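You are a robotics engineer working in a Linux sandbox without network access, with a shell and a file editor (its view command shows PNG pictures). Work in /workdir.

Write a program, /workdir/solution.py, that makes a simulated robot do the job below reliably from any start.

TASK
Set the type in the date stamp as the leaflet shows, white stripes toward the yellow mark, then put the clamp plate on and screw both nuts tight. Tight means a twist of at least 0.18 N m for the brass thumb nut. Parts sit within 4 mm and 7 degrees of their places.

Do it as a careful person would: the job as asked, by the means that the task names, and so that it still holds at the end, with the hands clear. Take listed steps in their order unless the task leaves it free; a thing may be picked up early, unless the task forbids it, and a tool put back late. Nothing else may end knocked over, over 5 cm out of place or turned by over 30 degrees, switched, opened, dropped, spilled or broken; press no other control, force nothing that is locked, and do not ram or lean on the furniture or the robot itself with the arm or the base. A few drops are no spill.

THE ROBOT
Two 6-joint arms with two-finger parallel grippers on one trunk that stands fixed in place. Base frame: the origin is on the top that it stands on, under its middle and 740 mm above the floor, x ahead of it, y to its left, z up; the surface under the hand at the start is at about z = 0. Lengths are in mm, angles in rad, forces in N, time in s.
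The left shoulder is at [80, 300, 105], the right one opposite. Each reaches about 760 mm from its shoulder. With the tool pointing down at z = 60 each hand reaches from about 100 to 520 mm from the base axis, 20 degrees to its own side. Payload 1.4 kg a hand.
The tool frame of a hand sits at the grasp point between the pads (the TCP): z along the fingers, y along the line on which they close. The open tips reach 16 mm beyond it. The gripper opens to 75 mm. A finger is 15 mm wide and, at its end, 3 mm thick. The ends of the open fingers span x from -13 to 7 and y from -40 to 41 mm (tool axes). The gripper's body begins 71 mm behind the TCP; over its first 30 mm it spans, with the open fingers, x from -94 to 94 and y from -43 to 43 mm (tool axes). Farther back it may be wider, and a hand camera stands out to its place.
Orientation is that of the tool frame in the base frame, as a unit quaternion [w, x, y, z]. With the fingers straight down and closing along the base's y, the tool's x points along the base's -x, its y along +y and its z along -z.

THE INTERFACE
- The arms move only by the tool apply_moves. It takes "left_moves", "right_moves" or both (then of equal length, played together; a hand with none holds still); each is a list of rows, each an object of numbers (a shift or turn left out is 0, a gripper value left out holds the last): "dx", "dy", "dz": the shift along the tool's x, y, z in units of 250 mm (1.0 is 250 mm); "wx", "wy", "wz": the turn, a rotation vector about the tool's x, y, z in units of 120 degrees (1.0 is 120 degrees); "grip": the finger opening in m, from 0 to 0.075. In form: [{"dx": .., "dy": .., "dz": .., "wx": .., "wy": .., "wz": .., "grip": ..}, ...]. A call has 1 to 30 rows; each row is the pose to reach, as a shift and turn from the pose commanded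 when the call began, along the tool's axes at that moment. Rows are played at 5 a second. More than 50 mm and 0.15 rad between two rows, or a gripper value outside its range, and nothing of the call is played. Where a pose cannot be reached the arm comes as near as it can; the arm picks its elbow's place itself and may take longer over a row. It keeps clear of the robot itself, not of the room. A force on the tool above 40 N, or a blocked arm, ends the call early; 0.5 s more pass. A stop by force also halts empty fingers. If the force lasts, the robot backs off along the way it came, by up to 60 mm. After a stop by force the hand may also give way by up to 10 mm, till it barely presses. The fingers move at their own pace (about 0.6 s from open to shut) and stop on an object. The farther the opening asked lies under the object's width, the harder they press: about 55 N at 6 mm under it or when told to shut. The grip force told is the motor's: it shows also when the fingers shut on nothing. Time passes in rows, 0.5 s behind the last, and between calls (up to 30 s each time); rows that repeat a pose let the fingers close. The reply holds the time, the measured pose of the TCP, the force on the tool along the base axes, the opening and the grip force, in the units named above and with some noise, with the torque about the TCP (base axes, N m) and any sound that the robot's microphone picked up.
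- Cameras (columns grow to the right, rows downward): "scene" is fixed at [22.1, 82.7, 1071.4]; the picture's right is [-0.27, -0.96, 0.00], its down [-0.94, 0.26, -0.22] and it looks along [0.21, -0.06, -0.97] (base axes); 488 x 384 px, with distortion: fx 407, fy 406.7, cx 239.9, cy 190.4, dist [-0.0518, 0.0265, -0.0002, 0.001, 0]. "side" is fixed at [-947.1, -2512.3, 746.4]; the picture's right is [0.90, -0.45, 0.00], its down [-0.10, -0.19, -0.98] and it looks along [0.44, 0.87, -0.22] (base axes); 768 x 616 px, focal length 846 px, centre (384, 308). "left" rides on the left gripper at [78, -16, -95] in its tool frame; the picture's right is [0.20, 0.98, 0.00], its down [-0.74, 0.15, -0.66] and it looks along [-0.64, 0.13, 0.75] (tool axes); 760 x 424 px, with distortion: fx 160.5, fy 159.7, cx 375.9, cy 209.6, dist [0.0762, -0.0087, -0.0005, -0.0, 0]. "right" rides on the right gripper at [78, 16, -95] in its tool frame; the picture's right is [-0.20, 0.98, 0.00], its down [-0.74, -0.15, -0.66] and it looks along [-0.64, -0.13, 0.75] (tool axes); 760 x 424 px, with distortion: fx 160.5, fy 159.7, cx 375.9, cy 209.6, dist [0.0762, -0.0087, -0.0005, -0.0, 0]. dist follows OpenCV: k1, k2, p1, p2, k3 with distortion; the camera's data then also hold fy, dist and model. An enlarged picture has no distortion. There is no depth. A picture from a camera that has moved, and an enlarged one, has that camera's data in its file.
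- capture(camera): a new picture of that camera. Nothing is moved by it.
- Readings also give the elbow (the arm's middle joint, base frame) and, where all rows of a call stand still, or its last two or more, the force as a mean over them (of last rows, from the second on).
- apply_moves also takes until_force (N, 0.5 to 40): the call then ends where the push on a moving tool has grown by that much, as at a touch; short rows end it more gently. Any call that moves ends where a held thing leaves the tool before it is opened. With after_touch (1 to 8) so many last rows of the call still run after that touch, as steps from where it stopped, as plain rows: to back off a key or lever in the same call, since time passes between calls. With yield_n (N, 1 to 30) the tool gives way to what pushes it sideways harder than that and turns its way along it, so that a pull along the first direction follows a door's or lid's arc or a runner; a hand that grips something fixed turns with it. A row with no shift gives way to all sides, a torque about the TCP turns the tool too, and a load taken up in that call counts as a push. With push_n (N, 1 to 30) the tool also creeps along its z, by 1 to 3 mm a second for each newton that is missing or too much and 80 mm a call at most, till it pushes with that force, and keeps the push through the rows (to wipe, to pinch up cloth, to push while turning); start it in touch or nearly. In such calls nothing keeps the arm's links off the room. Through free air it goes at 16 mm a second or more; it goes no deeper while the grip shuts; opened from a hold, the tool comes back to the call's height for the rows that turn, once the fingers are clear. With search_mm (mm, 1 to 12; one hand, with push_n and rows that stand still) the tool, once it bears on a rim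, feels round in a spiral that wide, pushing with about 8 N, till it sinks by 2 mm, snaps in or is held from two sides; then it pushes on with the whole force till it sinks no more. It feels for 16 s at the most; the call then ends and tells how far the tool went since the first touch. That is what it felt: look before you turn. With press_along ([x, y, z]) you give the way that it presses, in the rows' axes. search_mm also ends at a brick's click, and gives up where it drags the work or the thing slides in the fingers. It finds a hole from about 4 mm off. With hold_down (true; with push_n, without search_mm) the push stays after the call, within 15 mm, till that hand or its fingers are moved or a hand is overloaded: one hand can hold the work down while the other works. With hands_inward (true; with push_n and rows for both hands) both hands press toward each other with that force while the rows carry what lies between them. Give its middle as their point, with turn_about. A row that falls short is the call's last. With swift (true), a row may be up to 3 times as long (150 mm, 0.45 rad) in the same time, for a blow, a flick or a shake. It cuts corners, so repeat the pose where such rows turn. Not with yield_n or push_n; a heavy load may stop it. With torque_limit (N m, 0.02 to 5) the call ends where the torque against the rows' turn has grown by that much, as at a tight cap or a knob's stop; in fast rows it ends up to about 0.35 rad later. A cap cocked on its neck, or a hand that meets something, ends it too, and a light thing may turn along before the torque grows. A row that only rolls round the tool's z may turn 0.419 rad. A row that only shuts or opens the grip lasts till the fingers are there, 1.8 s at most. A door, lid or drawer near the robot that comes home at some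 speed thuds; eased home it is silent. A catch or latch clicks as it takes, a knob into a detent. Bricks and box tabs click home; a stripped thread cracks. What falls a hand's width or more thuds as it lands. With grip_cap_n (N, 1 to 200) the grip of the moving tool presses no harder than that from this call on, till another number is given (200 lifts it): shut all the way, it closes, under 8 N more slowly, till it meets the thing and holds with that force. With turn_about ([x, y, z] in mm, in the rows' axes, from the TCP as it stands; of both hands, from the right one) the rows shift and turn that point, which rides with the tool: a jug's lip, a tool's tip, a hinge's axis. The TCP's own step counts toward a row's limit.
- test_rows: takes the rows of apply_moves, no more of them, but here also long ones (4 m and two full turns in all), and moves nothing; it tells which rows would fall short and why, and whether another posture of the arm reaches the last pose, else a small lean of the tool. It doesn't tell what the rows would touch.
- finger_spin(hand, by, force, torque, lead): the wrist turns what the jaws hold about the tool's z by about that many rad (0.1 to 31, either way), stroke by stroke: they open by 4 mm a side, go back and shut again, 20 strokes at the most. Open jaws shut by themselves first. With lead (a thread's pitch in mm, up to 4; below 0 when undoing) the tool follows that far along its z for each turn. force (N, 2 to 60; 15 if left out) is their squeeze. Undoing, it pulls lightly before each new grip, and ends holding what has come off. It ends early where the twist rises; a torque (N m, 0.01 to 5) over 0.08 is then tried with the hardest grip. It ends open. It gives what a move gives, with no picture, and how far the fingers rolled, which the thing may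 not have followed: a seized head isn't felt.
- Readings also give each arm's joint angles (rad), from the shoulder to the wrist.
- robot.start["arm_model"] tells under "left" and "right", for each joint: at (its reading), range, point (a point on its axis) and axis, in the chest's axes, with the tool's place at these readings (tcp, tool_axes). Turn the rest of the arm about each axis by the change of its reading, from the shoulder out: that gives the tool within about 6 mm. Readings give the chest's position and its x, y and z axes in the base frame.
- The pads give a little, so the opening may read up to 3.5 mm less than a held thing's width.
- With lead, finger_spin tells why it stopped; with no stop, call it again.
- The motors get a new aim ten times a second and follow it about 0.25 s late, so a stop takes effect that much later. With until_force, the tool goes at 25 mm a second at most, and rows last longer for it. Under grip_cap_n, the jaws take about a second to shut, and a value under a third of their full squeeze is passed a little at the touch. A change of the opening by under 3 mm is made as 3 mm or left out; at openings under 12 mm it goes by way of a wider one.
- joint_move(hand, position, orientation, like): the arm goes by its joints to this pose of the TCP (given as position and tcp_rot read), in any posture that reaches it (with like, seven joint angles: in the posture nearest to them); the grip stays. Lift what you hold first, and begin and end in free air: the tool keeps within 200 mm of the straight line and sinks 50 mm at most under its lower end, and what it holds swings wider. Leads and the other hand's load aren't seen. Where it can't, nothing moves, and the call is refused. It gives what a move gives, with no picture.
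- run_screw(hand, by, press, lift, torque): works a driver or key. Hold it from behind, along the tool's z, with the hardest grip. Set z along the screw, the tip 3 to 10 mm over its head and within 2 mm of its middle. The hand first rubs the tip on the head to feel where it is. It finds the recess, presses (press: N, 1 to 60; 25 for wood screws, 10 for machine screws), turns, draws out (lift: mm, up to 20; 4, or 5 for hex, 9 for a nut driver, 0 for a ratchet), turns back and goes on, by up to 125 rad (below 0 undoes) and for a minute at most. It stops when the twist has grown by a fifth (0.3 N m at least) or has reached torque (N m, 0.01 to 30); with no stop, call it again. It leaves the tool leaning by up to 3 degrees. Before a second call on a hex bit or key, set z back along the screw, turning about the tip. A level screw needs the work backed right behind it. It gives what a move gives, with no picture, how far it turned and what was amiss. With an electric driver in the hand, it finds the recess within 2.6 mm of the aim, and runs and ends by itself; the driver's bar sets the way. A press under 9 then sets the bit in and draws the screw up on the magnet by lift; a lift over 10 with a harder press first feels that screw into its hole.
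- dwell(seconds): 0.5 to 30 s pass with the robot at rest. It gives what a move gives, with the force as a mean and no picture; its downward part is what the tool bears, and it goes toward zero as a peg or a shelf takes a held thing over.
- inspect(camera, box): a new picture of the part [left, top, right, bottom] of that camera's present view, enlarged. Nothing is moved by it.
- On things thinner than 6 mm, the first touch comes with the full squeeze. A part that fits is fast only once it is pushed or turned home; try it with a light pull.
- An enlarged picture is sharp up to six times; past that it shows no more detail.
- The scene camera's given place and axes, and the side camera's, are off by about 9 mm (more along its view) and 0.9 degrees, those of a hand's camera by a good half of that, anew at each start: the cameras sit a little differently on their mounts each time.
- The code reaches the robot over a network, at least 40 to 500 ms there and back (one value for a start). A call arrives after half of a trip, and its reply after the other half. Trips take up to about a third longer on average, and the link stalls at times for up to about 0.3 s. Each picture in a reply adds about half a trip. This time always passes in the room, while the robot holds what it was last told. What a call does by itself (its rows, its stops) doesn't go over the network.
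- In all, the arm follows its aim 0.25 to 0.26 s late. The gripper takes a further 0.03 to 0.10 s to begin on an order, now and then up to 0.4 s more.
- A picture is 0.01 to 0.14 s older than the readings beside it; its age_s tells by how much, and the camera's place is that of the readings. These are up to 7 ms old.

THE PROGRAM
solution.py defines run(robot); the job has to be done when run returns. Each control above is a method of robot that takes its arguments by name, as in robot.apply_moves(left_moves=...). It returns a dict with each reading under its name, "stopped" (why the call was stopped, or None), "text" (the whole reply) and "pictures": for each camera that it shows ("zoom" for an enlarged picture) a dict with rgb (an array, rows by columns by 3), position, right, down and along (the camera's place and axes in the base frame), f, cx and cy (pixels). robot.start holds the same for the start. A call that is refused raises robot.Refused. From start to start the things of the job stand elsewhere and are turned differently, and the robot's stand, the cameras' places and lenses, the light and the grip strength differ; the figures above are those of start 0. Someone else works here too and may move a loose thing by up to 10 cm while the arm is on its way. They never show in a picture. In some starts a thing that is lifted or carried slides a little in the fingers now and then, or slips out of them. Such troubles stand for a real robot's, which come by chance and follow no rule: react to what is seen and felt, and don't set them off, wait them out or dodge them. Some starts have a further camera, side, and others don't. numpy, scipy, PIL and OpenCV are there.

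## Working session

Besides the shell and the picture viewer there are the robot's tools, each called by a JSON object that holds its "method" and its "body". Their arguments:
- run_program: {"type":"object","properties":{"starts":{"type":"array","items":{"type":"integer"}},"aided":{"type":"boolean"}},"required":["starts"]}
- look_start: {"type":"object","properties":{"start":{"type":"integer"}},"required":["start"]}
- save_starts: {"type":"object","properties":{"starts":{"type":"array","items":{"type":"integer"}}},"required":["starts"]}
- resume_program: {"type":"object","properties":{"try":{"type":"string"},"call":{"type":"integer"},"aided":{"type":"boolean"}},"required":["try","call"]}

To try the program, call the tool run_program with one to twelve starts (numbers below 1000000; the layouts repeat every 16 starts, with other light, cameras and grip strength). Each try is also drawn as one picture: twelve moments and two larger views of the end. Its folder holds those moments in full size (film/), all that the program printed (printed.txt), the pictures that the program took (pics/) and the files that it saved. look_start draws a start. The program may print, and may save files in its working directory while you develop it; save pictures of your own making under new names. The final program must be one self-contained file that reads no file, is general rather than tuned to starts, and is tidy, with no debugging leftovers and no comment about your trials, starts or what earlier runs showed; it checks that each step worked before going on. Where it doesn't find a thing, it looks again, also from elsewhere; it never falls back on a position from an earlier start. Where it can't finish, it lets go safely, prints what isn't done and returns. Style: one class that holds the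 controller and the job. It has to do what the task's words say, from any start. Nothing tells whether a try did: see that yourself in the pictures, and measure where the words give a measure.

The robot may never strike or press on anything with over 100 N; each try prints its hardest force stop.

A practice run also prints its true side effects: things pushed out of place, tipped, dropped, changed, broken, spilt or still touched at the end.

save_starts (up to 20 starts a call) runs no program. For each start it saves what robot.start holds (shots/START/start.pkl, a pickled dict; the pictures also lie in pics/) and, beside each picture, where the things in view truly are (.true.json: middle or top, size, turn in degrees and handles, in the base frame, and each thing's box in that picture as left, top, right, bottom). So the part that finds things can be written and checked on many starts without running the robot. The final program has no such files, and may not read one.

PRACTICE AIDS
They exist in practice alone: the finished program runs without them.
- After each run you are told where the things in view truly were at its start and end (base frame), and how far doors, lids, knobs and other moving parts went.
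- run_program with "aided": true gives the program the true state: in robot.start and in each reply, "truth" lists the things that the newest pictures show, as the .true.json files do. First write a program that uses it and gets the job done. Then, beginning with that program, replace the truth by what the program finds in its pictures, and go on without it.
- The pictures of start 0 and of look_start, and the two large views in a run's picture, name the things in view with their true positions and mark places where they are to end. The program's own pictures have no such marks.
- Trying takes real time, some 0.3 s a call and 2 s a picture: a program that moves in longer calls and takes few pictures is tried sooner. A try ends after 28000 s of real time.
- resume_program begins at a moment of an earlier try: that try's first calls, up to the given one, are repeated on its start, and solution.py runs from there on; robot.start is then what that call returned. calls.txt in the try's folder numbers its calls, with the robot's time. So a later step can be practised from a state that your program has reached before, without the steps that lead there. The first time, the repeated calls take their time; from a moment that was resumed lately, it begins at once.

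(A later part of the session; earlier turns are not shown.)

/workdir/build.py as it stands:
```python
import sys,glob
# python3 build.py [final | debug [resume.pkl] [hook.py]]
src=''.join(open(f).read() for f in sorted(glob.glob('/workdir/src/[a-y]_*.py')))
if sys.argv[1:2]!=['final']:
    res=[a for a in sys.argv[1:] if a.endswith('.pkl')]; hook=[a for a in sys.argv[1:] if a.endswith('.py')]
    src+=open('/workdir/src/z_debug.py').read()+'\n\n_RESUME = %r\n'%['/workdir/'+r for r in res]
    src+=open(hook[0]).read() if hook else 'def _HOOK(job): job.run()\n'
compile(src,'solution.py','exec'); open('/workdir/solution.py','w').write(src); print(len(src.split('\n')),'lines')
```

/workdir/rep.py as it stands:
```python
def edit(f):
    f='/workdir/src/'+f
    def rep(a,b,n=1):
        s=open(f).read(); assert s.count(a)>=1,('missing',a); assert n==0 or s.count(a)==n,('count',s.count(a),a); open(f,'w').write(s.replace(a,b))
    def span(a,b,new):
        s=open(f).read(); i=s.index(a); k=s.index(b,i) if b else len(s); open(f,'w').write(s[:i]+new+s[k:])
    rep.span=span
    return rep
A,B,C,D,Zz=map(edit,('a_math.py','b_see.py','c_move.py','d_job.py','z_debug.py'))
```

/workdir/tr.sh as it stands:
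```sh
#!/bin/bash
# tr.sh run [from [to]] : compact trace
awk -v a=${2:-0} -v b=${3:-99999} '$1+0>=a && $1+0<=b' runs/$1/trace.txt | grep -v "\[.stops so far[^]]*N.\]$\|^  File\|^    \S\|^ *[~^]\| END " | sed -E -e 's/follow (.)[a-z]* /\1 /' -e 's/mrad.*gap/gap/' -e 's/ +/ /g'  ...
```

```bash
cd /workdir && W=200 ./tr.sh 068_start190 366 400 | grep -v " fit " | cut -c1-200; echo; W=200 ./tr.sh 068_start195 396 432 | grep -v " fit " | cut -c1-200; echo;  W=200 ./tr.sh 068_start191 236 250 | grep -v " fit " | cut -c1-200
```

```text
 367 p132 496.1 settle left [ 1.2 0.2 -0.6] [ 0.5 0. -0. ] lag [-2. 7. 10. -9. 8. -3.]
 368 p132 497.7 l [315.6 178.9 63.4] err [ 0.1 0.9 -0.8] gap 57.5 F [0.9, -1.1, -0.4] M 0.0
 368 p132 497.7 miss clamp plate [-0.77 -0.67 17.2 -0.34 0.17 -0.01]
 369 p132 499.2 l [315.3 179.4 57.6] err [-0.2 1.4 0.4] gap 57.5 F [-0.9, 0.4, -0.8] M 0.06
 369 p132 499.2 miss clamp plate [-0.95 -1.15 11.36 -0.18 0.23 0.03]
 370 p132 501.0 l [315.4 178.8 47. ] err [-0.1 0.9 1.8] gap 57.5 F [1.0, -0.6, 2.0] M 0.03
 370 p132 501.0 miss clamp plate [-0.62 -0.69 0.75 -0.23 0.13 -0.01]
 371 p132 502.2 grip left 72 71.5
 372 p132 503.9 l [313.7 180.2 87.2] err [-0.7 0.5 1.3] gap 71.5 F [0.3, 0.2, -3.6] M 0.0
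 373 p133 503.9 holder left True [ 314.1 176.7 -0. -0.3 0.2 -132.6]
 373 p133 503.9 miss clamp plate [-0.27 -0.37 0.09 0.01 -0.02 0.02]
 373 p133 503.9 INSTALL nut 1 call 373 offsets [array([ 2.2, -0. , 1.1, 4. , 0.3, -0. ]), array([ 2.6, 0.3, -0.2, -0.7, -0.8, -2.9])]
 373 p133 503.9 > shift_holder
 373 p133 503.9 plan nut 1 ('left', array([ -0.6, -2.4, 18.7, -136.5, -104.8, -14.4]), 26)
 373 p133 503.9 > pick nut 1
 374 p133 510.6 l [590.7 455.8 62.7] err [15.5 1.5 2.9] gap 41.4 F [-2.9, -0.4, -2.0] M 0.02
 375 p134 510.6 identify brass [590. 464. 12.] nut 1 [586.9 466.6 0.1 -0. 0. -0. ] 0
 375 p134 510.6 look left nut 1 True [586.9 466.6 0.1 -0. 0. -0. ] facing 0
 375 p134 510.6 PRINT Trouble: a pose is out of the left arm's reach.
 375 p134 510.6 > recover left
 376 p134 513.5 REPLY apply_moves ["left hand out of reach, approached as far as the arm can: row 1 (row 1: the arm can't take that pose from this posture; short by 0.0 mm and 0.087 rad)"]
 376 p134 513.5 PRINT Trouble: the left arm stopped short.
 376 p134 513.5 > recover left
 377 p134 514.7 grip left 53.5 53.5
 378 p134 516.4 PRINT Trouble: the left arm stopped short.
 378 p134 516.4 > recover left
 379 p134 517.4 > recover right
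 379 p134 517.4 plan nut 1 ('left', array([ -4.7, -1.3, 18. , -20.4, 154.8, 4.3]), 26)
 379 p134 517.4 > pick nut 1
 380 p134 524.6 l [565.2 461.1 59.6] err [-0.4 0.2 3.1] gap 41.4 F [-10.9, -4.1, -2.6] M -0.05
 381 p135 524.6 identify brass [573. 464. 12.] nut 1 [584.5 467. 0.1 0.1 -0.1 -0. ] 0
 381 p135 524.6 look left nut 1 True [584.5 467. 0.1 0.1 -0.1 -0. ] facing 0
 382 p135 526.9 l [569.8 461.9 46.8] err [ 0.7 -1. 4.1] gap 41.4 F [-12.1, -4.5, -2.9] M 0.08
 383 p136 526.9 identify brass [579. 465. 12.] nut 1 [584. 466.8 0.1 0.1 -0.1 -0. ] 0
 383 p136 526.9 look left nut 1 True [584. 466.8 0.1 0.1 -0.1 -0. ] facing 0
 384 p136 528.5 settle left [ 0.6 -0.7 0.3] [0. 0.1 0.3] lag [ -2. -12. -2. 4. -5. 2.]
 385 p136 529.9 l [576.8 466.2 32.1] err [1.1 1.6 5.8] gap 41.4 F [-13.8, -4.3, -2.6] M -0.01
 386 p136 531.3 l [582.4 467.7 24. ] err [3.1 2.2 5.9] gap 41.4 F [-11.7, -3.2, -1.5] M -0.02
 387 p136 532.4 settle left [ 1.9 -1. -1.7] [0.2 0.6 0.1] lag [ -3. -13. 2. -12. -5. 6.]
 388 p136 533.6 grip left 0 24.1
 389 p136 534.9 l [576.7 465.6 23.8] err [-1.8 0.3 -2.1] gap 24.1 F [-1.3, -1.0, -1.8] M -0.02
 390 p136 536.3 l [562.7 461.4 52.6] err [-1.6 -0.1 -4.1] gap 24.1 F [4.8, 0.7, -0.2] M 0.01
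 391 p137 536.3 hold [ -2.4 -0.7 17.6 -20.8 154.7 4.5]
 391 p137 536.3 > recover left
 392 p137 538.6 l [559. 460.7 88.3] err [-3. -0.7 -1.7] gap 24.1 F [-10.5, -2.8, -4.1] M 0.02
 392 p137 538.6 > recover right
 392 p137 538.6 plan nut 1 {'seated': np.True_, 'place': array([-104., 0., 38., 0., 0., 165.])}
 392 p137 538.6 > start_nut left
 393 p137 544.2 l [387. 231.6 96.4] err [-0.4 -1.1 1.1] gap 24.1 F [7.0, -2.3, 2.1] M -0.05
 394 p138 544.2 holder left True [ 313.4 177.5 -0.1 -0.4 0.2 -132.7]
 395 p139 544.2 hold [ -2.3 -0.7 17.6 -20.8 154.6 4.5]
 396 p140 544.2 look left stud True [-104. 0. 0. 0. 0. 0.] facing 0
 397 p140 547.3 l [385.6 234.2 88.6] err [-0.3 -1.8 1.4] gap 24.1 F [3.9, -1.8, 1.4] M 0.05
 398 p141 547.3 look left stud True [-104. 0. 0. 0. 0. 0.] facing 0
 399 p141 550.3 l [383.6 249.1 66.9] err [-0.5 -1. -1.2] gap 24.1 F [3.6, -2.5, 0.2] M 0.08

 396 p149 409.1 l [292.4 139.5 55.8] err [-0.5 0.2 -3. ] gap 57.3 F [0.8, 1.1, -0.6] M 0.01
 396 p149 409.1 miss clamp plate [ 0.36 0.58 8.02 0.46 -0.36 0.11]
 397 p149 410.5 l [292.5 138.7 48.3] err [-0.4 -0.6 1.6] gap 57.3 F [1.1, 0.1, 5.4] M -0.04
 397 p149 410.5 miss clamp plate [-0.33 0.63 0.52 0.43 -0.54 0.02]
 398 p149 411.6 grip left 72 72.2
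 399 p149 413.0 l [294.2 137. 90.4] err [ 1.6 -1. 3.7] gap 72.2 F [-0.2, 0.5, -2.8] M -0.02
 400 p150 413.0 holder left True [293.9 133.8 0.4 -0.1 -0.2 101. ]
 400 p150 413.0 miss clamp plate [-0.03 0.04 0.08 0.01 -0.02 0.02]
 400 p150 413.0 INSTALL nut 1 call 400 offsets [array([ 2.5, 0.1, 0.2, 2.4, -0.6, -1. ]), array([ 1. , 0.2, -0.3, -1. , 0.2, 0.9])]
 400 p150 413.0 > shift_holder
 400 p150 413.0 plan nut 1 ('right', array([ -2.4, -0.6, 18.7, -21.9, 166.6, 2.3]), 26)
 400 p150 413.0 > pick nut 1
 400 p150 413.0 > park left
 401 p150 416.9 l [274.6 299.3 183.9] err [ 0.8 -0.7 4.4] gap 72.2 F [0.2, -0.1, -1.7] M -0.11
 402 p150 422.0 r [ 519.6 -164.4 59.1] err [-0.4 -1.2 -0.7] gap 41.9 F [-11.0, -3.3, -2.2] M -0.01
 403 p151 422.0 identify brass [ 523. -163. 12.] nut 1 [ 530.5 -160.4 0. 0.1 -0. -0. ] 0
 403 p151 422.0 look right nut 1 True [ 530.5 -160.4 0. 0.1 -0. -0. ] facing 0
 404 p151 423.4 r [ 521.8 -163.6 46.6] err [-0.9 -1. 1.4] gap 41.9 F [-8.2, -2.3, -0.5] M 0.02
 405 p152 423.4 identify brass [ 527. -161. 12.] nut 1 [ 530.5 -160.4 0. 0.1 -0. -0. ] 0
 405 p152 423.4 look right nut 1 True [ 530.5 -160.4 0. 0.1 -0. -0. ] facing 0
 406 p152 424.6 settle right [-0. -0.2 -1.1] [-0. -0.1 0.1] lag [ -4. -14. 4. 8. 7. -9.]
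 407 p152 425.6 r [ 526.7 -161.3 29.4] err [0.4 0.3 1.8] gap 41.9 F [2.6, -0.7, 1.5] M -0.01
 408 p152 426.8 r [ 528.6 -161.5 19.6] err [ 0.5 -0.5 0.9] gap 41.9 F [5.3, 1.4, 3.1] M -0.02
 408 p152 426.8 settle right [0.6 0.6 0.8] [-0.1 0.2 -0. ] lag [ -4. -18. -1. 1. 5. -6.]
 409 p152 428.4 grip right 0 24.6
 410 p152 429.4 r [ 526.4 -162.2 23.1] err [-1.3 -1. -3.6] gap 24.6 F [-8.3, -2.3, -2.0] M 0.03
 411 p152 431.1 REPLY apply_moves ['stopped in row 3 (right hand): the held thing left the tool; the commanded pose is now the measured one']
 411 p152 431.1 PRINT Trouble: the right arm stopped short.
 411 p152 431.1 > recover left
 411 p152 431.1 > recover right
 412 p152 432.3 r [ 519.2 -162.2 89.1] err [-0.7 1. -0.9] gap 0.0 F [-5.9, -2.4, -1.9] M 0.02
 413 p152 433.1 > search
 413 p152 433.1 > discover scene
 418 p157 433.1 > park left 0
 418 p157 433.1 > park right 0
 419 p157 436.5 r [ 265.1 -237.1 181.2] err [ 0.9 -0.2 1.6] gap 0.0 F [2.0, 0.3, 3.2] M -0.04
 419 p157 436.5 > discover scene
 421 p159 436.5 identify brass [ 530. -161. 12.] nut 1 [ 530.4 -161.5 0. -0. 0. 36. ] 0
 421 p159 436.5 plan nut 1 ('right', array([ -2.5, 0. , 18.7, 0. , 168. , -0. ]), 26)
 421 p159 436.5 > pick nut 1
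 422 p159 439.6 r [ 520.1 -169.7 58.3] err [-1.3 -1.6 -1.5] gap 42.1 F [-12.8, -2.8, -4.0] M -0.05
 423 p160 439.6 identify brass [ 528. -165. 12.] nut 1 [ 530.4 -161.5 0. -0. 0. 36. ] 0
 423 p160 439.6 look right nut 1 True [ 530.4 -161.5 0. -0. 0. 36. ] facing 0
 424 p160 441.1 r [ 523.6 -167.6 44.9] err [-0.3 -1.3 -0.3] gap 42.1 F [5.1, 1.7, 2.0] M 0.05
 425 p161 441.1 identify brass [ 527. -164. 12.] nut 1 [ 530.4 -161.5 0. -0. 0. 36. ] 0
 425 p161 441.1 look right nut 1 True [ 530.4 -161.5 0. -0. 0. 36. ] facing 0
 425 p161 441.1 settle right [-1.1 0.6 0.6] [ 0.2 0.1 -0.4] lag [ 4. -20. 7. -2. -5. -3.]
 426 p161 442.4 r [ 527.2 -164.4 27.7] err [ 0.3 -0.3 0.1] gap 42.1 F [2.1, 0.0, 2.1] M 0.06
 427 p161 443.5 r [ 527.7 -162.6 18.5] err [-0.7 0.4 -0.3] gap 42.1 F [-2.6, -1.4, -0.5] M -0.03
 427 p161 443.5 settle right [-0.4 -0.7 -0.2] [ 0.2 -0.1 -0. ] lag [ -4. -15. -5. 7. -6. -6.]
 428 p161 445.0 grip right 0 24.4
 429 p161 446.0 r [ 526.5 -163. 23.4] err [-1.6 0.2 -3.3] gap 24.4 F [1.4, -0.4, -1.9] M -0.02
 430 p161 447.3 r [ 521.4 -169. 54.1] err [-0.6 -1.3 -5.8] gap 24.4 F [-0.6, 0.4, -4.1] M -0.08
 431 p162 447.3 hold [ -3.6 -0. 17.1 -0.2 167.8 -0.2]
 431 p162 447.3 > recover left
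 431 p162 447.3 > recover right
 432 p162 448.9 r [ 521.2 -169.9 88. ] err [ 0.2 -0.7 -2. ] gap 24.4 F [-5.0, -1.6, -1.5] M -0.01
 432 p162 448.9 plan nut 1 {'seated': np.True_, 'place': array([-104., 0., 38., 0., 0., -15.])}
 432 p162 448.9 > start_nut right

 236 p100 233.8 grip left 0 35.0
 237 p100 234.8 l [673.6 270.8 29.8] err [-1.9 1.5 -4.3] gap 35.0 F [9.4, -1.1, 0.9] M 0.04
 238 p100 236.1 l [650.7 267.4 54.4] err [-0.7 -0.7 -4.4] gap 35.0 F [12.0, -0.2, 1.4] M -0.03
 239 p101 236.1 hold [ -0. 7.3 28.7 102.7 102.8 -39.5]
 239 p101 236.1 plan blue year {'seated': np.False_, 'place': array([180., 130., 0., 0., 0., 90.])}
 239 p101 236.1 > set_down left
 241 p101 242.6 l [147. 129.8 57.4] err [-0.2 -0.2 -3.5] gap 35.0 F [-0.7, -1.2, 1.8] M -0.03
 242 p102 242.6 hold [ -0.1 12.4 27.8 92.2 92.4 -51. ]
 243 p102 244.2 l [163.3 130.9 31.6] err [-0.1 1. -1.9] gap 35.0 F [0.9, -2.3, 1.9] M -0.01
 244 p102 245.3 l [166.1 129. 30.1] err [-1.4 -1. 2.9] gap 35.0 F [-4.5, -1.9, 8.1] M -0.11
 245 p102 246.6 grip left 48.0 48.0
 245 p102 246.6 PRINT Trouble: a pose is out of the left arm's reach.
 245 p102 246.6 > recover left
 246 p102 247.6 grip left 54.0 54.1
 247 p102 249.3 l [166.5 131.1 91.2] err [0.7 1.3 1.2] gap 54.1 F [0.5, 1.3, -3.2] M -0.05
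 247 p102 249.3 > recover right
 247 p102 249.3 plan blue year ('left', array([ 5. , -0. , 31.5, -180. , 0. , 0. ]), 14)
 247 p102 249.3 > pick blue year
 248 p102 253.8 l [180. 135.8 73.3] err [ 0. 0.8 -0.2] gap 30.1 F [0.4, -2.3, 2.3] M 0.03
 249 p103 253.8 identify blue [181. 127. 12.] blue year [180.7 129.8 0. 0.1 0.1 89.1] 5.0
 249 p103 253.8 look left blue year True [180.7 129.8 0. 0.1 0.1 89.1] facing 5.0
 250 p103 255.2 l [181.4 135.2 58. ] err [ 0.5 0.4 -0.5] gap 30.1 F [-0.5, 0.6, 2.1] M 0.02
```

```bash
cd /workdir && cat > e1.py <<'EOF'
from rep import *
D('''        except (RuntimeError, LookupError) as trouble:''','''        except (RuntimeError, LookupError, ValueError) as trouble:''')
EOF
python3 e1.py && python3 build.py && cp -r src snap/src_069
```

```text
2353 lines
```

{"method": "run_program", "body": {"starts": [196,197,198,199,200,201,202,203,204,205,206,207]}}

```text
start 196: the program ran to its end; ended at 859 s after 551 calls; force stops 0; side effects: none; picture: runs/069_start196/film.png
truly, at the start (base frame, mm): type holder middle [300.0, 200.0, 24.0], turned -141.0 degrees; red word block middle [495.0, 552.0, 17.0], turned 70.0 degrees; red day block middle [80.0, 54.0, 17.0], turned -46.0 degrees; red month block middle [543.0, 298.0, 17.0], turned -178.0 degrees; red year block middle [213.0, -67.0, 17.0], turned 87.0 degrees; blue word block middle [263.0, -110.0, 17.0], turned 85.0 degrees; blue day block middle [484.0, 333.0, 17.0], turned -57.0 degrees; blue month block middle [69.0, -141.0, 17.0], turned 86.0 degrees; blue year block middle [474.0, 488.0, 17.0], turned 127.0 degrees; clamp plate middle [412.0, 177.0, 4.0], turned -139.0 degrees; brass thumb nut middle [420.0, 434.0, 7.0], turned 153.0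 degrees; brass thumb nut middle [239.0, 300.0, 7.0], turned 22.0 degrees; date stamp leaflet middle [546.0, 69.0, 133.0], turned -134.0 degrees
truly, at the end (base frame, mm): type holder middle [300.0, 200.0, 24.0], turned -141.0 degrees; red word block middle [277.0, 163.0, 37.0], turned -141.0 degrees; red day block middle [303.0, 183.0, 37.0], turned -141.0 degrees; red month block middle [321.0, 198.0, 37.0], turned -141.0 degrees; red year block middle [346.0, 219.0, 37.0], turned -141.0 degrees; blue word block middle [258.0, 186.0, 37.0], turned -141.0 degrees; blue day block middle [284.0, 206.0, 37.0], turned -141.0 degrees; blue month block middle [302.0, 221.0, 37.0], turned -141.0 degrees; blue year block middle [327.0, 241.0, 37.0], turned -141.0 degrees; clamp plate middle [301.0, 201.0, 34.0], turned -141.0 degrees; brass thumb nut middle [219.0, 135.0, 45.0], turned 75.0 degrees; brass thumb nut middle [381.0, 266.0, 45.0], turned 100.0 degrees; date stamp leaflet middle [546.0, 69.0, 133.0], turned -134.0 degrees
The type is set and both nuts are tight.
sim 859 s, wall 1727 s, 551 calls

start 197: the program ran to its end; ended at 1056 s after 613 calls; force stops 0; side effects: none; picture: runs/069_start197/film.png
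truly, at the start (base frame, mm): type holder middle [145.0, 49.0, 24.0], turned 69.0 degrees; red word block middle [302.0, 163.0, 17.0], turned -30.0 degrees; red day block middle [393.0, -324.0, 17.0], turned 100.0 degrees; red month block middle [425.0, 335.0, 17.0], turned 104.0 degrees; red year block middle [491.0, -83.0, 17.0], turned -75.0 degrees; blue word block middle [486.0, -335.0, 17.0], turned 98.0 degrees; blue day block middle [542.0, 203.0, 17.0], turned -84.0 degrees; blue month block middle [226.0, -338.0, 17.0], turned 18.0 degrees; blue year block middle [467.0, 41.0, 17.0], turned -121.0 degrees; clamp plate middle [387.0, -96.0, 4.0], turned -84.0 degrees; brass thumb nut middle [259.0, -53.0, 7.0], turned 19.0 degrees; brass thumb nut middle [148.0, -290.0, 7.0], turned -140.0 degrees; date stamp leaflet middle [629.0, -50.0, 133.0], turned -90.0 degrees
truly, at the end (base frame, mm): type holder middle [145.0, 50.0, 24.0], turned 70.0 degrees; red word block middle [145.0, 93.0, 37.0], turned 69.0 degrees; red day block middle [134.0, 62.0, 37.0], turned 70.0 degrees; red month block middle [126.0, 40.0, 37.0], turned 70.0 degrees; red year block middle [115.0, 10.0, 37.0], turned 70.0 degrees; blue word block middle [173.0, 83.0, 37.0], turned 70.0 degrees; blue day block middle [161.0, 52.0, 37.0], turned 70.0 degrees; blue month block middle [153.0, 30.0, 37.0], turned 70.0 degrees; blue year block middle [143.0, 0.0, 37.0], turned 70.0 degrees; clamp plate middle [144.0, 49.0, 34.0], turned -110.0 degrees; brass thumb nut middle [181.0, 147.0, 45.0], turned -139.0 degrees; brass thumb nut middle [110.0, -48.0, 45.0], turned -113.0 degrees; date stamp leaflet middle [629.0, -50.0, 133.0], turned -90.0 degrees
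Trouble: nut 1 didn't take the thread.
The type is set and both nuts are tight.
sim 1056 s, wall 1983 s, 613 calls

start 198: the program ran to its end; ended at 1041 s after 649 calls; force stops 0; side effects: none; picture: runs/069_start198/film.png
truly, at the start (base frame, mm): type holder middle [248.0, 78.0, 24.0], turned -135.0 degrees; red word block middle [310.0, 304.0, 17.0], turned 148.0 degrees; red day block middle [123.0, -77.0, 17.0], turned -58.0 degrees; red month block middle [505.0, 307.0, 17.0], turned -94.0 degrees; red year block middle [279.0, -194.0, 17.0], turned -2.0 degrees; blue word block middle [128.0, 206.0, 17.0], turned 62.0 degrees; blue day block middle [217.0, 162.0, 17.0], turned -175.0 degrees; blue month block middle [294.0, -53.0, 17.0], turned 17.0 degrees; blue year block middle [533.0, 264.0, 17.0], turned -99.0 degrees; clamp plate middle [390.0, 77.0, 4.0], turned -146.0 degrees; brass thumb nut middle [424.0, 445.0, 7.0], turned 110.0 degrees; brass thumb nut middle [101.0, -114.0, 7.0], turned 137.0 degrees; date stamp leaflet middle [499.0, -59.0, 133.0], turned -135.0 degrees
truly, at the end (base frame, mm): type holder middle [248.0, 78.0, 24.0], turned -135.0 degrees; red word block middle [228.0, 37.0, 37.0], turned -135.0 degrees; red day block middle [251.0, 61.0, 37.0], turned -135.0 degrees; red month block middle [268.0, 77.0, 37.0], turned -135.0 degrees; red year block middle [290.0, 100.0, 37.0], turned -135.0 degrees; blue word block middle [207.0, 58.0, 37.0], turned -135.0 degrees; blue day block middle [230.0, 81.0, 37.0], turned -135.0 degrees; blue month block middle [247.0, 98.0, 37.0], turned -135.0 degrees; blue year block middle [269.0, 121.0, 37.0], turned -135.0 degrees; clamp plate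 middle [247.0, 77.0, 34.0], turned -135.0 degrees; brass thumb nut middle [321.0, 152.0, 45.0], turned 43.0 degrees; brass thumb nut middle [175.0, 4.0, 45.0], turned -145.0 degrees; date stamp leaflet middle [499.0, -59.0, 133.0], turned -135.0 degrees
Trouble: the left arm stopped short.
Trouble: the blue word block has been moved.
Trouble: nut 2 didn't take the thread.
The type is set and both nuts are tight.
sim 1041 s, wall 2042 s, 649 calls

start 199: the program ran to its end; ended at 1086 s after 770 calls; force stops 0; side effects: none; picture: runs/069_start199/film.png
truly, at the start (base frame, mm): type holder middle [383.0, -32.0, 24.0], turned -178.0 degrees; red word block middle [651.0, -168.0, 17.0], turned 151.0 degrees; red day block middle [194.0, -153.0, 17.0], turned -83.0 degrees; red month block middle [497.0, 130.0, 17.0], turned 163.0 degrees; red year block middle [91.0, 24.0, 17.0], turned 91.0 degrees; blue word block middle [304.0, -192.0, 17.0], turned -168.0 degrees; blue day block middle [317.0, 137.0, 17.0], turned 40.0 degrees; blue month block middle [-11.0, -107.0, 17.0], turned -124.0 degrees; blue year block middle [634.0, 89.0, 17.0], turned -45.0 degrees; clamp plate middle [414.0, -128.0, 4.0], turned -179.0 degrees; brass thumb nut middle [722.0, -10.0, 7.0], turned -40.0 degrees; brass thumb nut middle [206.0, -30.0, 7.0], turned 167.0 degrees; date stamp leaflet middle [382.0, -342.0, 133.0], turned -177.0 degrees
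truly, at the end (base frame, mm): type holder middle [383.0, -32.0, 24.0], turned -178.0 degrees; red word block middle [343.0, -48.0, 37.0], turned -178.0 degrees; red day block middle [376.0, -47.0, 37.0], turned -178.0 degrees; red month block middle [399.0, -46.0, 37.0], turned -178.0 degrees; red year block middle [431.0, -45.0, 37.0], turned -178.0 degrees; blue word block middle [342.0, -19.0, 37.0], turned -178.0 degrees; blue day block middle [375.0, -17.0, 37.0], turned -178.0 degrees; blue month block middle [398.0, -17.0, 37.0], turned -178.0 degrees; blue year block middle [430.0, -15.0, 37.0], turned -178.0 degrees; clamp plate middle [383.0, -32.0, 34.0], turned -178.0 degrees; brass thumb nut middle [487.0, -28.0, 45.0], turned 51.0 degrees; brass thumb nut middle [279.0, -36.0, 45.0], turned -147.0 degrees; date stamp leaflet middle [382.0, -342.0, 133.0], turned -177.0 degrees
Trouble: the left arm stopped short.
The type is set and both nuts are tight.
sim 1086 s, wall 2196 s, 770 calls

start 200: the program ran to its end; ended at 1083 s after 734 calls; force stops 0; side effects: none; picture: runs/069_start200/film.png
truly, at the start (base frame, mm): type holder middle [252.0, 220.0, 24.0], turned -178.0 degrees; red word block middle [345.0, 345.0, 17.0], turned -37.0 degrees; red day block middle [269.0, -150.0, 17.0], turned -23.0 degrees; red month block middle [339.0, 415.0, 17.0], turned 143.0 degrees; red year block middle [413.0, 317.0, 17.0], turned -19.0 degrees; blue word block middle [145.0, 26.0, 17.0], turned -90.0 degrees; blue day block middle [536.0, 379.0, 17.0], turned -167.0 degrees; blue month block middle [194.0, -31.0, 17.0], turned 152.0 degrees; blue year block middle [588.0, 426.0, 17.0], turned -28.0 degrees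; clamp plate middle [441.0, 57.0, 4.0], turned 46.0 degrees; brass thumb nut middle [527.0, 290.0, 7.0], turned -5.0 degrees; brass thumb nut middle [293.0, 16.0, 7.0], turned -46.0 degrees; date stamp leaflet middle [551.0, -56.0, 133.0], turned -135.0 degrees
truly, at the end (base frame, mm): type holder middle [258.0, 202.0, 24.0], turned -179.0 degrees; red word block middle [217.0, 187.0, 37.0], turned -179.0 degrees; red day block middle [249.0, 188.0, 37.0], turned -179.0 degrees; red month block middle [273.0, 188.0, 37.0], turned -179.0 degrees; red year block middle [305.0, 188.0, 37.0], turned -179.0 degrees; blue word block middle [217.0, 217.0, 37.0], turned -179.0 degrees; blue day block middle [250.0, 217.0, 37.0], turned -179.0 degrees; blue month block middle [274.0, 218.0, 37.0], turned -179.0 degrees; blue year block middle [306.0, 218.0, 37.0], turned -179.0 degrees; clamp plate middle [259.0, 203.0, 34.0], turned -179.0 degrees; brass thumb nut middle [154.0, 200.0, 45.0], turned 124.0 degrees; brass thumb nut middle [362.0, 205.0, 45.0], turned 87.0 degrees; date stamp leaflet middle [551.0, -56.0, 133.0], turned -135.0 degrees
Trouble: the blue year block wasn't gripped as planned.
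Trouble: the left arm stopped short.
The type is set and both nuts are tight.
sim 1083 s, wall 2120 s, 734 calls

start 201: the program ran to its end; ended at 983 s after 623 calls; force stops 0; side effects: none; picture: runs/069_start201/film.png
truly, at the start (base frame, mm): type holder middle [239.0, 195.0, 24.0], turned 171.0 degrees; red word block middle [407.0, 290.0, 17.0], turned 118.0 degrees; red day block middle [516.0, 106.0, 17.0], turned -95.0 degrees; red month block middle [579.0, 315.0, 17.0], turned 27.0 degrees; red year block middle [307.0, -41.0, 17.0], turned -63.0 degrees; blue word block middle [145.0, -122.0, 17.0], turned -23.0 degrees; blue day block middle [445.0, 327.0, 17.0], turned 71.0 degrees; blue month block middle [272.0, -83.0, 17.0], turned 94.0 degrees; blue year block middle [660.0, 355.0, 17.0], turned -71.0 degrees; clamp plate middle [412.0, 111.0, 4.0], turned -127.0 degrees; brass thumb nut middle [522.0, 226.0, 7.0], turned 13.0 degrees; brass thumb nut middle [152.0, 52.0, 7.0], turned 21.0 degrees; date stamp leaflet middle [551.0, -56.0, 133.0], turned -135.0 degrees
truly, at the end (base frame, mm): type holder middle [245.0, 175.0, 24.0], turned 170.0 degrees; red word block middle [202.0, 168.0, 37.0], turned 170.0 degrees; red day block middle [234.0, 162.0, 37.0], turned 170.0 degrees; red month block middle [257.0, 158.0, 37.0], turned 170.0 degrees; red year block middle [289.0, 152.0, 37.0], turned 170.0 degrees; blue word block middle [207.0, 198.0, 37.0], turned 170.0 degrees; blue day block middle [240.0, 191.0, 37.0], turned 170.0 degrees; blue month block middle [263.0, 187.0, 37.0], turned 170.0 degrees; blue year block middle [295.0, 182.0, 37.0], turned 170.0 degrees; clamp plate middle [246.0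, 176.0, 34.0], turned -10.0 degrees; brass thumb nut middle [347.0, 157.0, 45.0], turned -176.0 degrees; brass thumb nut middle [143.0, 194.0, 45.0], turned 53.0 degrees; date stamp leaflet middle [551.0, -56.0, 133.0], turned -135.0 degrees
Trouble: the red word block isn't where it was.
Trouble: the left arm stopped short.
The type is set and both nuts are tight.
sim 983 s, wall 1996 s, 623 calls

start 202: the program ran to its end; ended at 748 s after 557 calls; force stops 0; side effects: none; picture: runs/069_start202/film.png
truly, at the start (base frame, mm): type holder middle [264.0, 221.0, 24.0], turned 50.0 degrees; red word block middle [554.0, 233.0, 17.0], turned 2.0 degrees; red day block middle [304.0, 111.0, 17.0], turned 35.0 degrees; red month block middle [421.0, 265.0, 17.0], turned -147.0 degrees; red year block middle [382.0, 333.0, 17.0], turned 17.0 degrees; blue word block middle [214.0, 25.0, 17.0], turned 72.0 degrees; blue day block middle [605.0, 275.0, 17.0], turned 11.0 degrees; blue month block middle [162.0, 68.0, 17.0], turned -74.0 degrees; blue year block middle [478.0, 456.0, 17.0], turned 49.0 degrees; clamp plate middle [433.0, 122.0, 4.0], turned 41.0 degrees; brass thumb nut middle [444.0, 372.0, 7.0], turned -178.0 degrees; brass thumb nut middle [172.0, -30.0, 7.0], turned 164.0 degrees; date stamp leaflet middle [506.0, -30.0, 133.0], turned -135.0 degrees
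truly, at the end (base frame, mm): type holder middle [264.0, 221.0, 24.0], turned 50.0 degrees; red word block middle [279.0, 262.0, 37.0], turned 50.0 degrees; red day block middle [258.0, 237.0, 37.0], turned 50.0 degrees; red month block middle [243.0, 219.0, 37.0], turned 50.0 degrees; red year block middle [222.0, 195.0, 37.0], turned 50.0 degrees; blue word block middle [302.0, 243.0, 37.0], turned 50.0 degrees; blue day block middle [281.0, 218.0, 37.0], turned 50.0 degrees; blue month block middle [266.0, 200.0, 37.0], turned 50.0 degrees; blue year block middle [245.0, 175.0, 37.0], turned 50.0 degrees; clamp plate middle [264.0, 222.0, 34.0], turned -130.0 degrees; brass thumb nut middle [197.0, 141.0, 45.0], turned -48.0 degrees; brass thumb nut middle [331.0, 300.0, 45.0], turned -136.0 degrees; date stamp leaflet middle [506.0, -30.0, 133.0], turned -135.0 degrees
Trouble: the blue day block wasn't gripped as planned.
The type is set and both nuts are tight.
sim 748 s, wall 1524 s, 557 calls

start 203: the program ran to its end; ended at 877 s after 601 calls; force stops 0; side effects: none; picture: runs/069_start203/film.png
truly, at the start (base frame, mm): type holder middle [319.0, 165.0, 24.0], turned -91.0 degrees; red word block middle [299.0, 436.0, 17.0], turned -69.0 degrees; red day block middle [564.0, -104.0, 17.0], turned 165.0 degrees; red month block middle [350.0, 510.0, 17.0], turned 149.0 degrees; red year block middle [486.0, -47.0, 17.0], turned -132.0 degrees; blue word block middle [207.0, -209.0, 17.0], turned -113.0 degrees; blue day block middle [414.0, 340.0, 17.0], turned 74.0 degrees; blue month block middle [407.0, 8.0, 17.0], turned -143.0 degrees; blue year block middle [183.0, 207.0, 17.0], turned -14.0 degrees; clamp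 plate middle [417.0, 180.0, 4.0], turned 83.0 degrees; brass thumb nut middle [230.0, 123.0, 7.0], turned 42.0 degrees; brass thumb nut middle [493.0, 212.0, 7.0], turned 117.0 degrees; date stamp leaflet middle [629.0, 150.0, 133.0], turned -90.0 degrees
truly, at the end (base frame, mm): type holder middle [320.0, 165.0, 24.0], turned -91.0 degrees; red word block middle [334.0, 124.0, 37.0], turned -91.0 degrees; red day block middle [334.0, 157.0, 37.0], turned -91.0 degrees; red month block middle [335.0, 180.0, 37.0], turned -91.0 degrees; red year block middle [335.0, 212.0, 37.0], turned -91.0 degrees; blue word block middle [304.0, 124.0, 37.0], turned -92.0 degrees; blue day block middle [305.0, 157.0, 37.0], turned -92.0 degrees; blue month block middle [305.0, 180.0, 37.0], turned -92.0 degrees; blue year block middle [306.0, 212.0, 37.0], turned -92.0 degrees; clamp plate middle [319.0, 166.0, 34.0], turned -91.0 degrees; brass thumb nut middle [322.0, 269.0, 45.0], turned 92.0 degrees; brass thumb nut middle [318.0, 61.0, 45.0], turned -83.0 degrees; date stamp leaflet middle [629.0, 150.0, 133.0], turned -90.0 degrees
Trouble: the red day block isn't where it was.
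The type is set and both nuts are tight.
sim 877 s, wall 1777 s, 601 calls

start 204: the program ran to its end; ended at 909 s after 643 calls; force stops 0; side effects: none; picture: runs/069_start204/film.png
truly, at the start (base frame, mm): type holder middle [116.0, -144.0, 24.0], turned 172.0 degrees; red word block middle [150.0, -6.0, 17.0], turned 123.0 degrees; red day block middle [168.0, -221.0, 17.0], turned 119.0 degrees; red month block middle [135.0, 120.0, 17.0], turned 163.0 degrees; red year block middle [235.0, -321.0, 17.0], turned -62.0 degrees; blue word block middle [345.0, -209.0, 17.0], turned -148.0 degrees; blue day block middle [316.0, 261.0, 17.0], turned -150.0 degrees; blue month block middle [203.0, 108.0, 17.0], turned 71.0 degrees; blue year block middle [228.0, 457.0, 17.0], turned -54.0 degrees; clamp plate middle [281.0, 87.0, 4.0], turned 82.0 degrees; brass thumb nut middle [390.0, 326.0, 7.0], turned -111.0 degrees; brass thumb nut middle [284.0, -128.0, 7.0], turned 15.0 degrees; date stamp leaflet middle [529.0, 50.0, 133.0], turned -90.0 degrees
truly, at the end (base frame, mm): type holder middle [116.0, -144.0, 24.0], turned 172.0 degrees; red word block middle [74.0, -153.0, 37.0], turned 172.0 degrees; red day block middle [106.0, -158.0, 37.0], turned 172.0 degrees; red month block middle [129.0, -161.0, 37.0], turned 172.0 degrees; red year block middle [161.0, -166.0, 37.0], turned 172.0 degrees; blue word block middle [77.0, -124.0, 37.0], turned 172.0 degrees; blue day block middle [109.0, -128.0, 37.0], turned 172.0 degrees; blue month block middle [133.0, -131.0, 37.0], turned 172.0 degrees; blue year block middle [164.0, -136.0, 37.0], turned 172.0 degrees; clamp plate middle [116.0, -145.0, 34.0], turned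 -8.0 degrees; brass thumb nut middle [13.0, -129.0, 45.0], turned 98.0 degrees; brass thumb nut middle [219.0, -158.0, 45.0], turned -165.0 degrees; date stamp leaflet middle [529.0, 50.0, 133.0], turned -90.0 degrees
The type is set and both nuts are tight.
sim 909 s, wall 1851 s, 643 calls

start 205: the program ran to its end; ended at 818 s after 540 calls; force stops 0; side effects: none; picture: runs/069_start205/film.png
truly, at the start (base frame, mm): type holder middle [258.0, 166.0, 24.0], turned -135.0 degrees; red word block middle [451.0, 472.0, 17.0], turned -43.0 degrees; red day block middle [448.0, 143.0, 17.0], turned 43.0 degrees; red month block middle [198.0, 364.0, 17.0], turned -168.0 degrees; red year block middle [141.0, 59.0, 17.0], turned 164.0 degrees; blue word block middle [162.0, -107.0, 17.0], turned 89.0 degrees; blue day block middle [348.0, 366.0, 17.0], turned 101.0 degrees; blue month block middle [287.0, -17.0, 17.0], turned -113.0 degrees; blue year block middle [392.0, 292.0, 17.0], turned 133.0 degrees; clamp plate middle [301.0, 94.0, 4.0], turned -133.0 degrees; brass thumb nut middle [430.0, 196.0, 7.0], turned -24.0 degrees; brass thumb nut middle [36.0, 88.0, 7.0], turned 59.0 degrees; date stamp leaflet middle [480.0, -56.0, 133.0], turned -135.0 degrees
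truly, at the end (base frame, mm): type holder middle [258.0, 166.0, 24.0], turned -135.0 degrees; red word block middle [238.0, 125.0, 37.0], turned -135.0 degrees; red day block middle [261.0, 148.0, 37.0], turned -135.0 degrees; red month block middle [278.0, 164.0, 37.0], turned -135.0 degrees; red year block middle [301.0, 187.0, 37.0], turned -135.0 degrees; blue word block middle [217.0, 146.0, 37.0], turned -135.0 degrees; blue day block middle [240.0, 169.0, 37.0], turned -135.0 degrees; blue month block middle [257.0, 186.0, 37.0], turned -135.0 degrees; blue year block middle [280.0, 208.0, 37.0], turned -135.0 degrees; clamp plate middle [257.0, 165.0, 34.0], turned 44.0 degrees; brass thumb nut middle [184.0, 92.0, 45.0], turned -82.0 degrees; brass thumb nut middle [331.0, 239.0, 45.0], turned 8.0 degrees; date stamp leaflet middle [480.0, -56.0, 133.0], turned -135.0 degrees
The type is set and both nuts are tight.
sim 818 s, wall 1734 s, 540 calls

start 206: the program ran to its end; ended at 1025 s after 654 calls; force stops 1, the hardest at 40 N; side effects: none; picture: runs/069_start206/film.png
truly, at the start (base frame, mm): type holder middle [329.0, 166.0, 24.0], turned -135.0 degrees; red word block middle [474.0, 499.0, 17.0], turned -97.0 degrees; red day block middle [169.0, 245.0, 17.0], turned -35.0 degrees; red month block middle [438.0, 341.0, 17.0], turned -10.0 degrees; red year block middle [115.0, 121.0, 17.0], turned 54.0 degrees; blue word block middle [239.0, -74.0, 17.0], turned -125.0 degrees; blue day block middle [655.0, 198.0, 17.0], turned 113.0 degrees; blue month block middle [264.0, -224.0, 17.0], turned -110.0 degrees; blue year block middle [270.0, 394.0, 17.0], turned -39.0 degrees; clamp plate middle [372.0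, 88.0, 4.0], turned -137.0 degrees; brass thumb nut middle [604.0, 442.0, 7.0], turned -95.0 degrees; brass thumb nut middle [313.0, 274.0, 7.0], turned 135.0 degrees; date stamp leaflet middle [486.0, -55.0, 133.0], turned -127.0 degrees
truly, at the end (base frame, mm): type holder middle [329.0, 166.0, 24.0], turned -135.0 degrees; red word block middle [310.0, 126.0, 37.0], turned -135.0 degrees; red day block middle [333.0, 150.0, 37.0], turned -135.0 degrees; red month block middle [350.0, 166.0, 37.0], turned -135.0 degrees; red year block middle [373.0, 189.0, 37.0], turned -135.0 degrees; blue word block middle [289.0, 148.0, 37.0], turned -135.0 degrees; blue day block middle [312.0, 171.0, 37.0], turned -135.0 degrees; blue month block middle [329.0, 188.0, 37.0], turned -135.0 degrees; blue year block middle [352.0, 210.0, 37.0], turned -135.0 degrees; clamp plate middle [329.0, 166.0, 34.0], turned -135.0 degrees; brass thumb nut middle [255.0, 92.0, 45.0], turned 170.0 degrees; brass thumb nut middle [402.0, 240.0, 45.0], turned 37.0 degrees; date stamp leaflet middle [486.0, -55.0, 133.0], turned -127.0 degrees
Trouble: the blue day block isn't where it was.
Trouble: the left arm stopped short.
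Trouble: the left arm stopped short.
The type is set and both nuts are tight.
sim 1025 s, wall 1962 s, 654 calls

start 207: the program ran to its end; ended at 861 s after 541 calls; force stops 0; side effects: none; picture: runs/069_start207/film.png
truly, at the start (base frame, mm): type holder middle [294.0, 296.0, 24.0], turned -65.0 degrees; red word block middle [483.0, 168.0, 17.0], turned 37.0 degrees; red day block middle [111.0, -100.0, 17.0], turned -27.0 degrees; red month block middle [414.0, 351.0, 17.0], turned 51.0 degrees; red year block middle [89.0, 140.0, 17.0], turned 142.0 degrees; blue word block middle [268.0, 83.0, 17.0], turned 135.0 degrees; blue day block middle [460.0, 314.0, 17.0], turned -85.0 degrees; blue month block middle [217.0, 222.0, 17.0], turned 76.0 degrees; blue year block middle [676.0, 283.0, 17.0], turned 94.0 degrees; clamp plate middle [329.0, 24.0, 4.0], turned -127.0 degrees; brass thumb nut middle [508.0, 235.0, 7.0], turned -58.0 degrees; brass thumb nut middle [201.0, 55.0, 7.0], turned -67.0 degrees; date stamp leaflet middle [481.0, -57.0, 133.0], turned -136.0 degrees
truly, at the end (base frame, mm): type holder middle [293.0, 296.0, 24.0], turned -65.0 degrees; red word block middle [324.0, 265.0, 37.0], turned -65.0 degrees; red day block middle [310.0, 295.0, 37.0], turned -65.0 degrees; red month block middle [300.0, 316.0, 37.0], turned -65.0 degrees; red year block middle [286.0, 345.0, 37.0], turned -65.0 degrees; blue word block middle [298.0, 252.0, 37.0], turned -65.0 degrees; blue day block middle [283.0, 281.0, 37.0], turned -65.0 degrees; blue month block middle [273.0, 303.0, 37.0], turned -65.0 degrees; blue year block middle [260.0, 331.0, 37.0], turned -65.0 degrees; clamp plate middle [293.0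, 294.0, 34.0], turned 115.0 degrees; brass thumb nut middle [338.0, 202.0, 45.0], turned 126.0 degrees; brass thumb nut middle [249.0, 390.0, 45.0], turned -164.0 degrees; date stamp leaflet middle [481.0, -57.0, 133.0], turned -136.0 degrees
Trouble: the blue day block isn't where it was.
The type is set and both nuts are tight.
sim 860 s, wall 1732 s, 541 calls
```

```bash
cd /workdir && for s in 198 199 200 201 206; do echo == $s; W=220 ./tr.sh 069_start$s | grep -v " fit " | grep -B5 -E "PRINT Trouble: the (left|right) arm" | cut -c1-210; done
```

```text
== 198
 298 p134 346.7 identify blue [133. 205. 12.] blue word [131.8 206.4 0.3 0.1 0.1 61.9] 4.0
 298 p134 346.7 look left blue word True [131.8 206.4 0.3 0.1 0.1 61.9] facing 4.0
 298 p134 346.7 settle left [ 0.4 0.2 -0.9] [ 0. 0.2 -0.3] lag [-4. -7. -7. 4. -8. -4.]
 299 p134 348.4 l [129.6 204.9 42.8] err [-1.3 0.6 -0.3] gap 30.2 F [-2.0, -1.5, 1.2] M 0.04
 300 p134 349.6 REPLY apply_moves ["left hand out of reach, approached as far as the arm can: row 2 (row 2: the arm would meet the robot's body; short by 4.0 mm and 0.0 rad)"]
 301 p134 350.6 PRINT Trouble: the left arm stopped short.
== 199
 524 p178 663.4 look left nut 2 True [726.4 -8.5 0.2 0.1 0.1 -0. ] facing 0
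 524 p178 663.4 settle left [0.7 1.1 1.6] [ 0.2 -0.1 0.2] lag [ 5. 0. -23. 30. 2. 5.]
 525 p178 665.2 l [726.1 18. 24.6] err [ 5.5 -0.5 5.3] gap 0.0 F [-13.6, 5.3, 1.0] M -0.07
 526 p178 666.6 l [734.1 13.7 19.7] err [ 3.8 -0.8 6.2] gap 0.0 F [-5.7, 3.3, 0.5] M -0.04
 527 p178 671.6 l [693.7 -84.2 21.1] err [ 4. -0.8 7.6] gap 0.0 F [-9.2, 6.3, 0.6] M -0.05
 528 p178 673.3 PRINT Trouble: the left arm stopped short.
== 200
 436 p162 492.9 l [303.8 22.2 59.6] err [ 1. -0.1 -1.4] gap 24.0 F [0.6, -0.2, -3.4] M 0.01
 437 p163 492.9 hold [ -0.9 -0.4 18.1 173.9 46.5 0.2]
 437 p163 492.9 plan nut 1 {'seated': np.True_, 'place': array([-104., 0., 38., 0., 0., -15.])}
 437 p163 492.9 > start_nut left
 438 p163 495.5 REPLY apply_moves ['stopped in row 8 (left hand): the held thing left the tool; the commanded pose is now the measured one']
 438 p163 495.5 PRINT Trouble: the left arm stopped short.
== 201
 557 p182 838.7 l [128.5 189.6 63.5] err [ 0.7 -3.5 2.7] gap 24.6 F [0.4, -3.6, 2.8] M 0.08
 558 p182 839.9 l [128.1 190. 63.5] err [ 0.7 -4.2 2.7] gap 24.6 F [-0.1, -5.0, 3.8] M 0.07
 558 p182 839.9 TURN False 31 twist 0.07 [0.08, 0.08, 0.07] z 42.1
 559 p182 841.0 grip left 38 37.4
 560 p182 842.0 REPLY apply_moves ["left hand out of reach, approached as far as the arm can: row 1 (row 1: the arm would meet the robot's body; short by 4.0 mm and 0.017 rad)"]
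 561 p182 843.1 PRINT Trouble: the left arm stopped short.
== 206
 407 p145 483.7 miss clamp plate [-0.15 -0.23 0.11 0. -0.03 -0.13]
 407 p145 483.7 INSTALL nut 1 call 407 offsets [array([ 2.1, 0.2, 1. , 4.3, 0.3, -0.2]), array([ 2.4, 0.3, -0.6, -0.4, -0.8, -3.1])]
 407 p145 483.7 > shift_holder
 407 p145 483.7 plan nut 1 ('left', array([ -0.6, -2.4, 18.7, -136.5, -104.8, -14.4]), 26)
 407 p145 483.7 > pick nut 1
 408 p145 489.9 PRINT Trouble: the left arm stopped short.
 408 p145 489.9 > recover left
 409 p145 491.0 grip left 48.2 48.2
 410 p145 492.2 REPLY apply_moves ['stopped in row 2 (left hand): the force on the tool passed its limit at 40 N (the readings are from after the stop); the commanded pose is now the measured one']
 410 p145 492.2 PRINT Trouble: the left arm stopped short.
```

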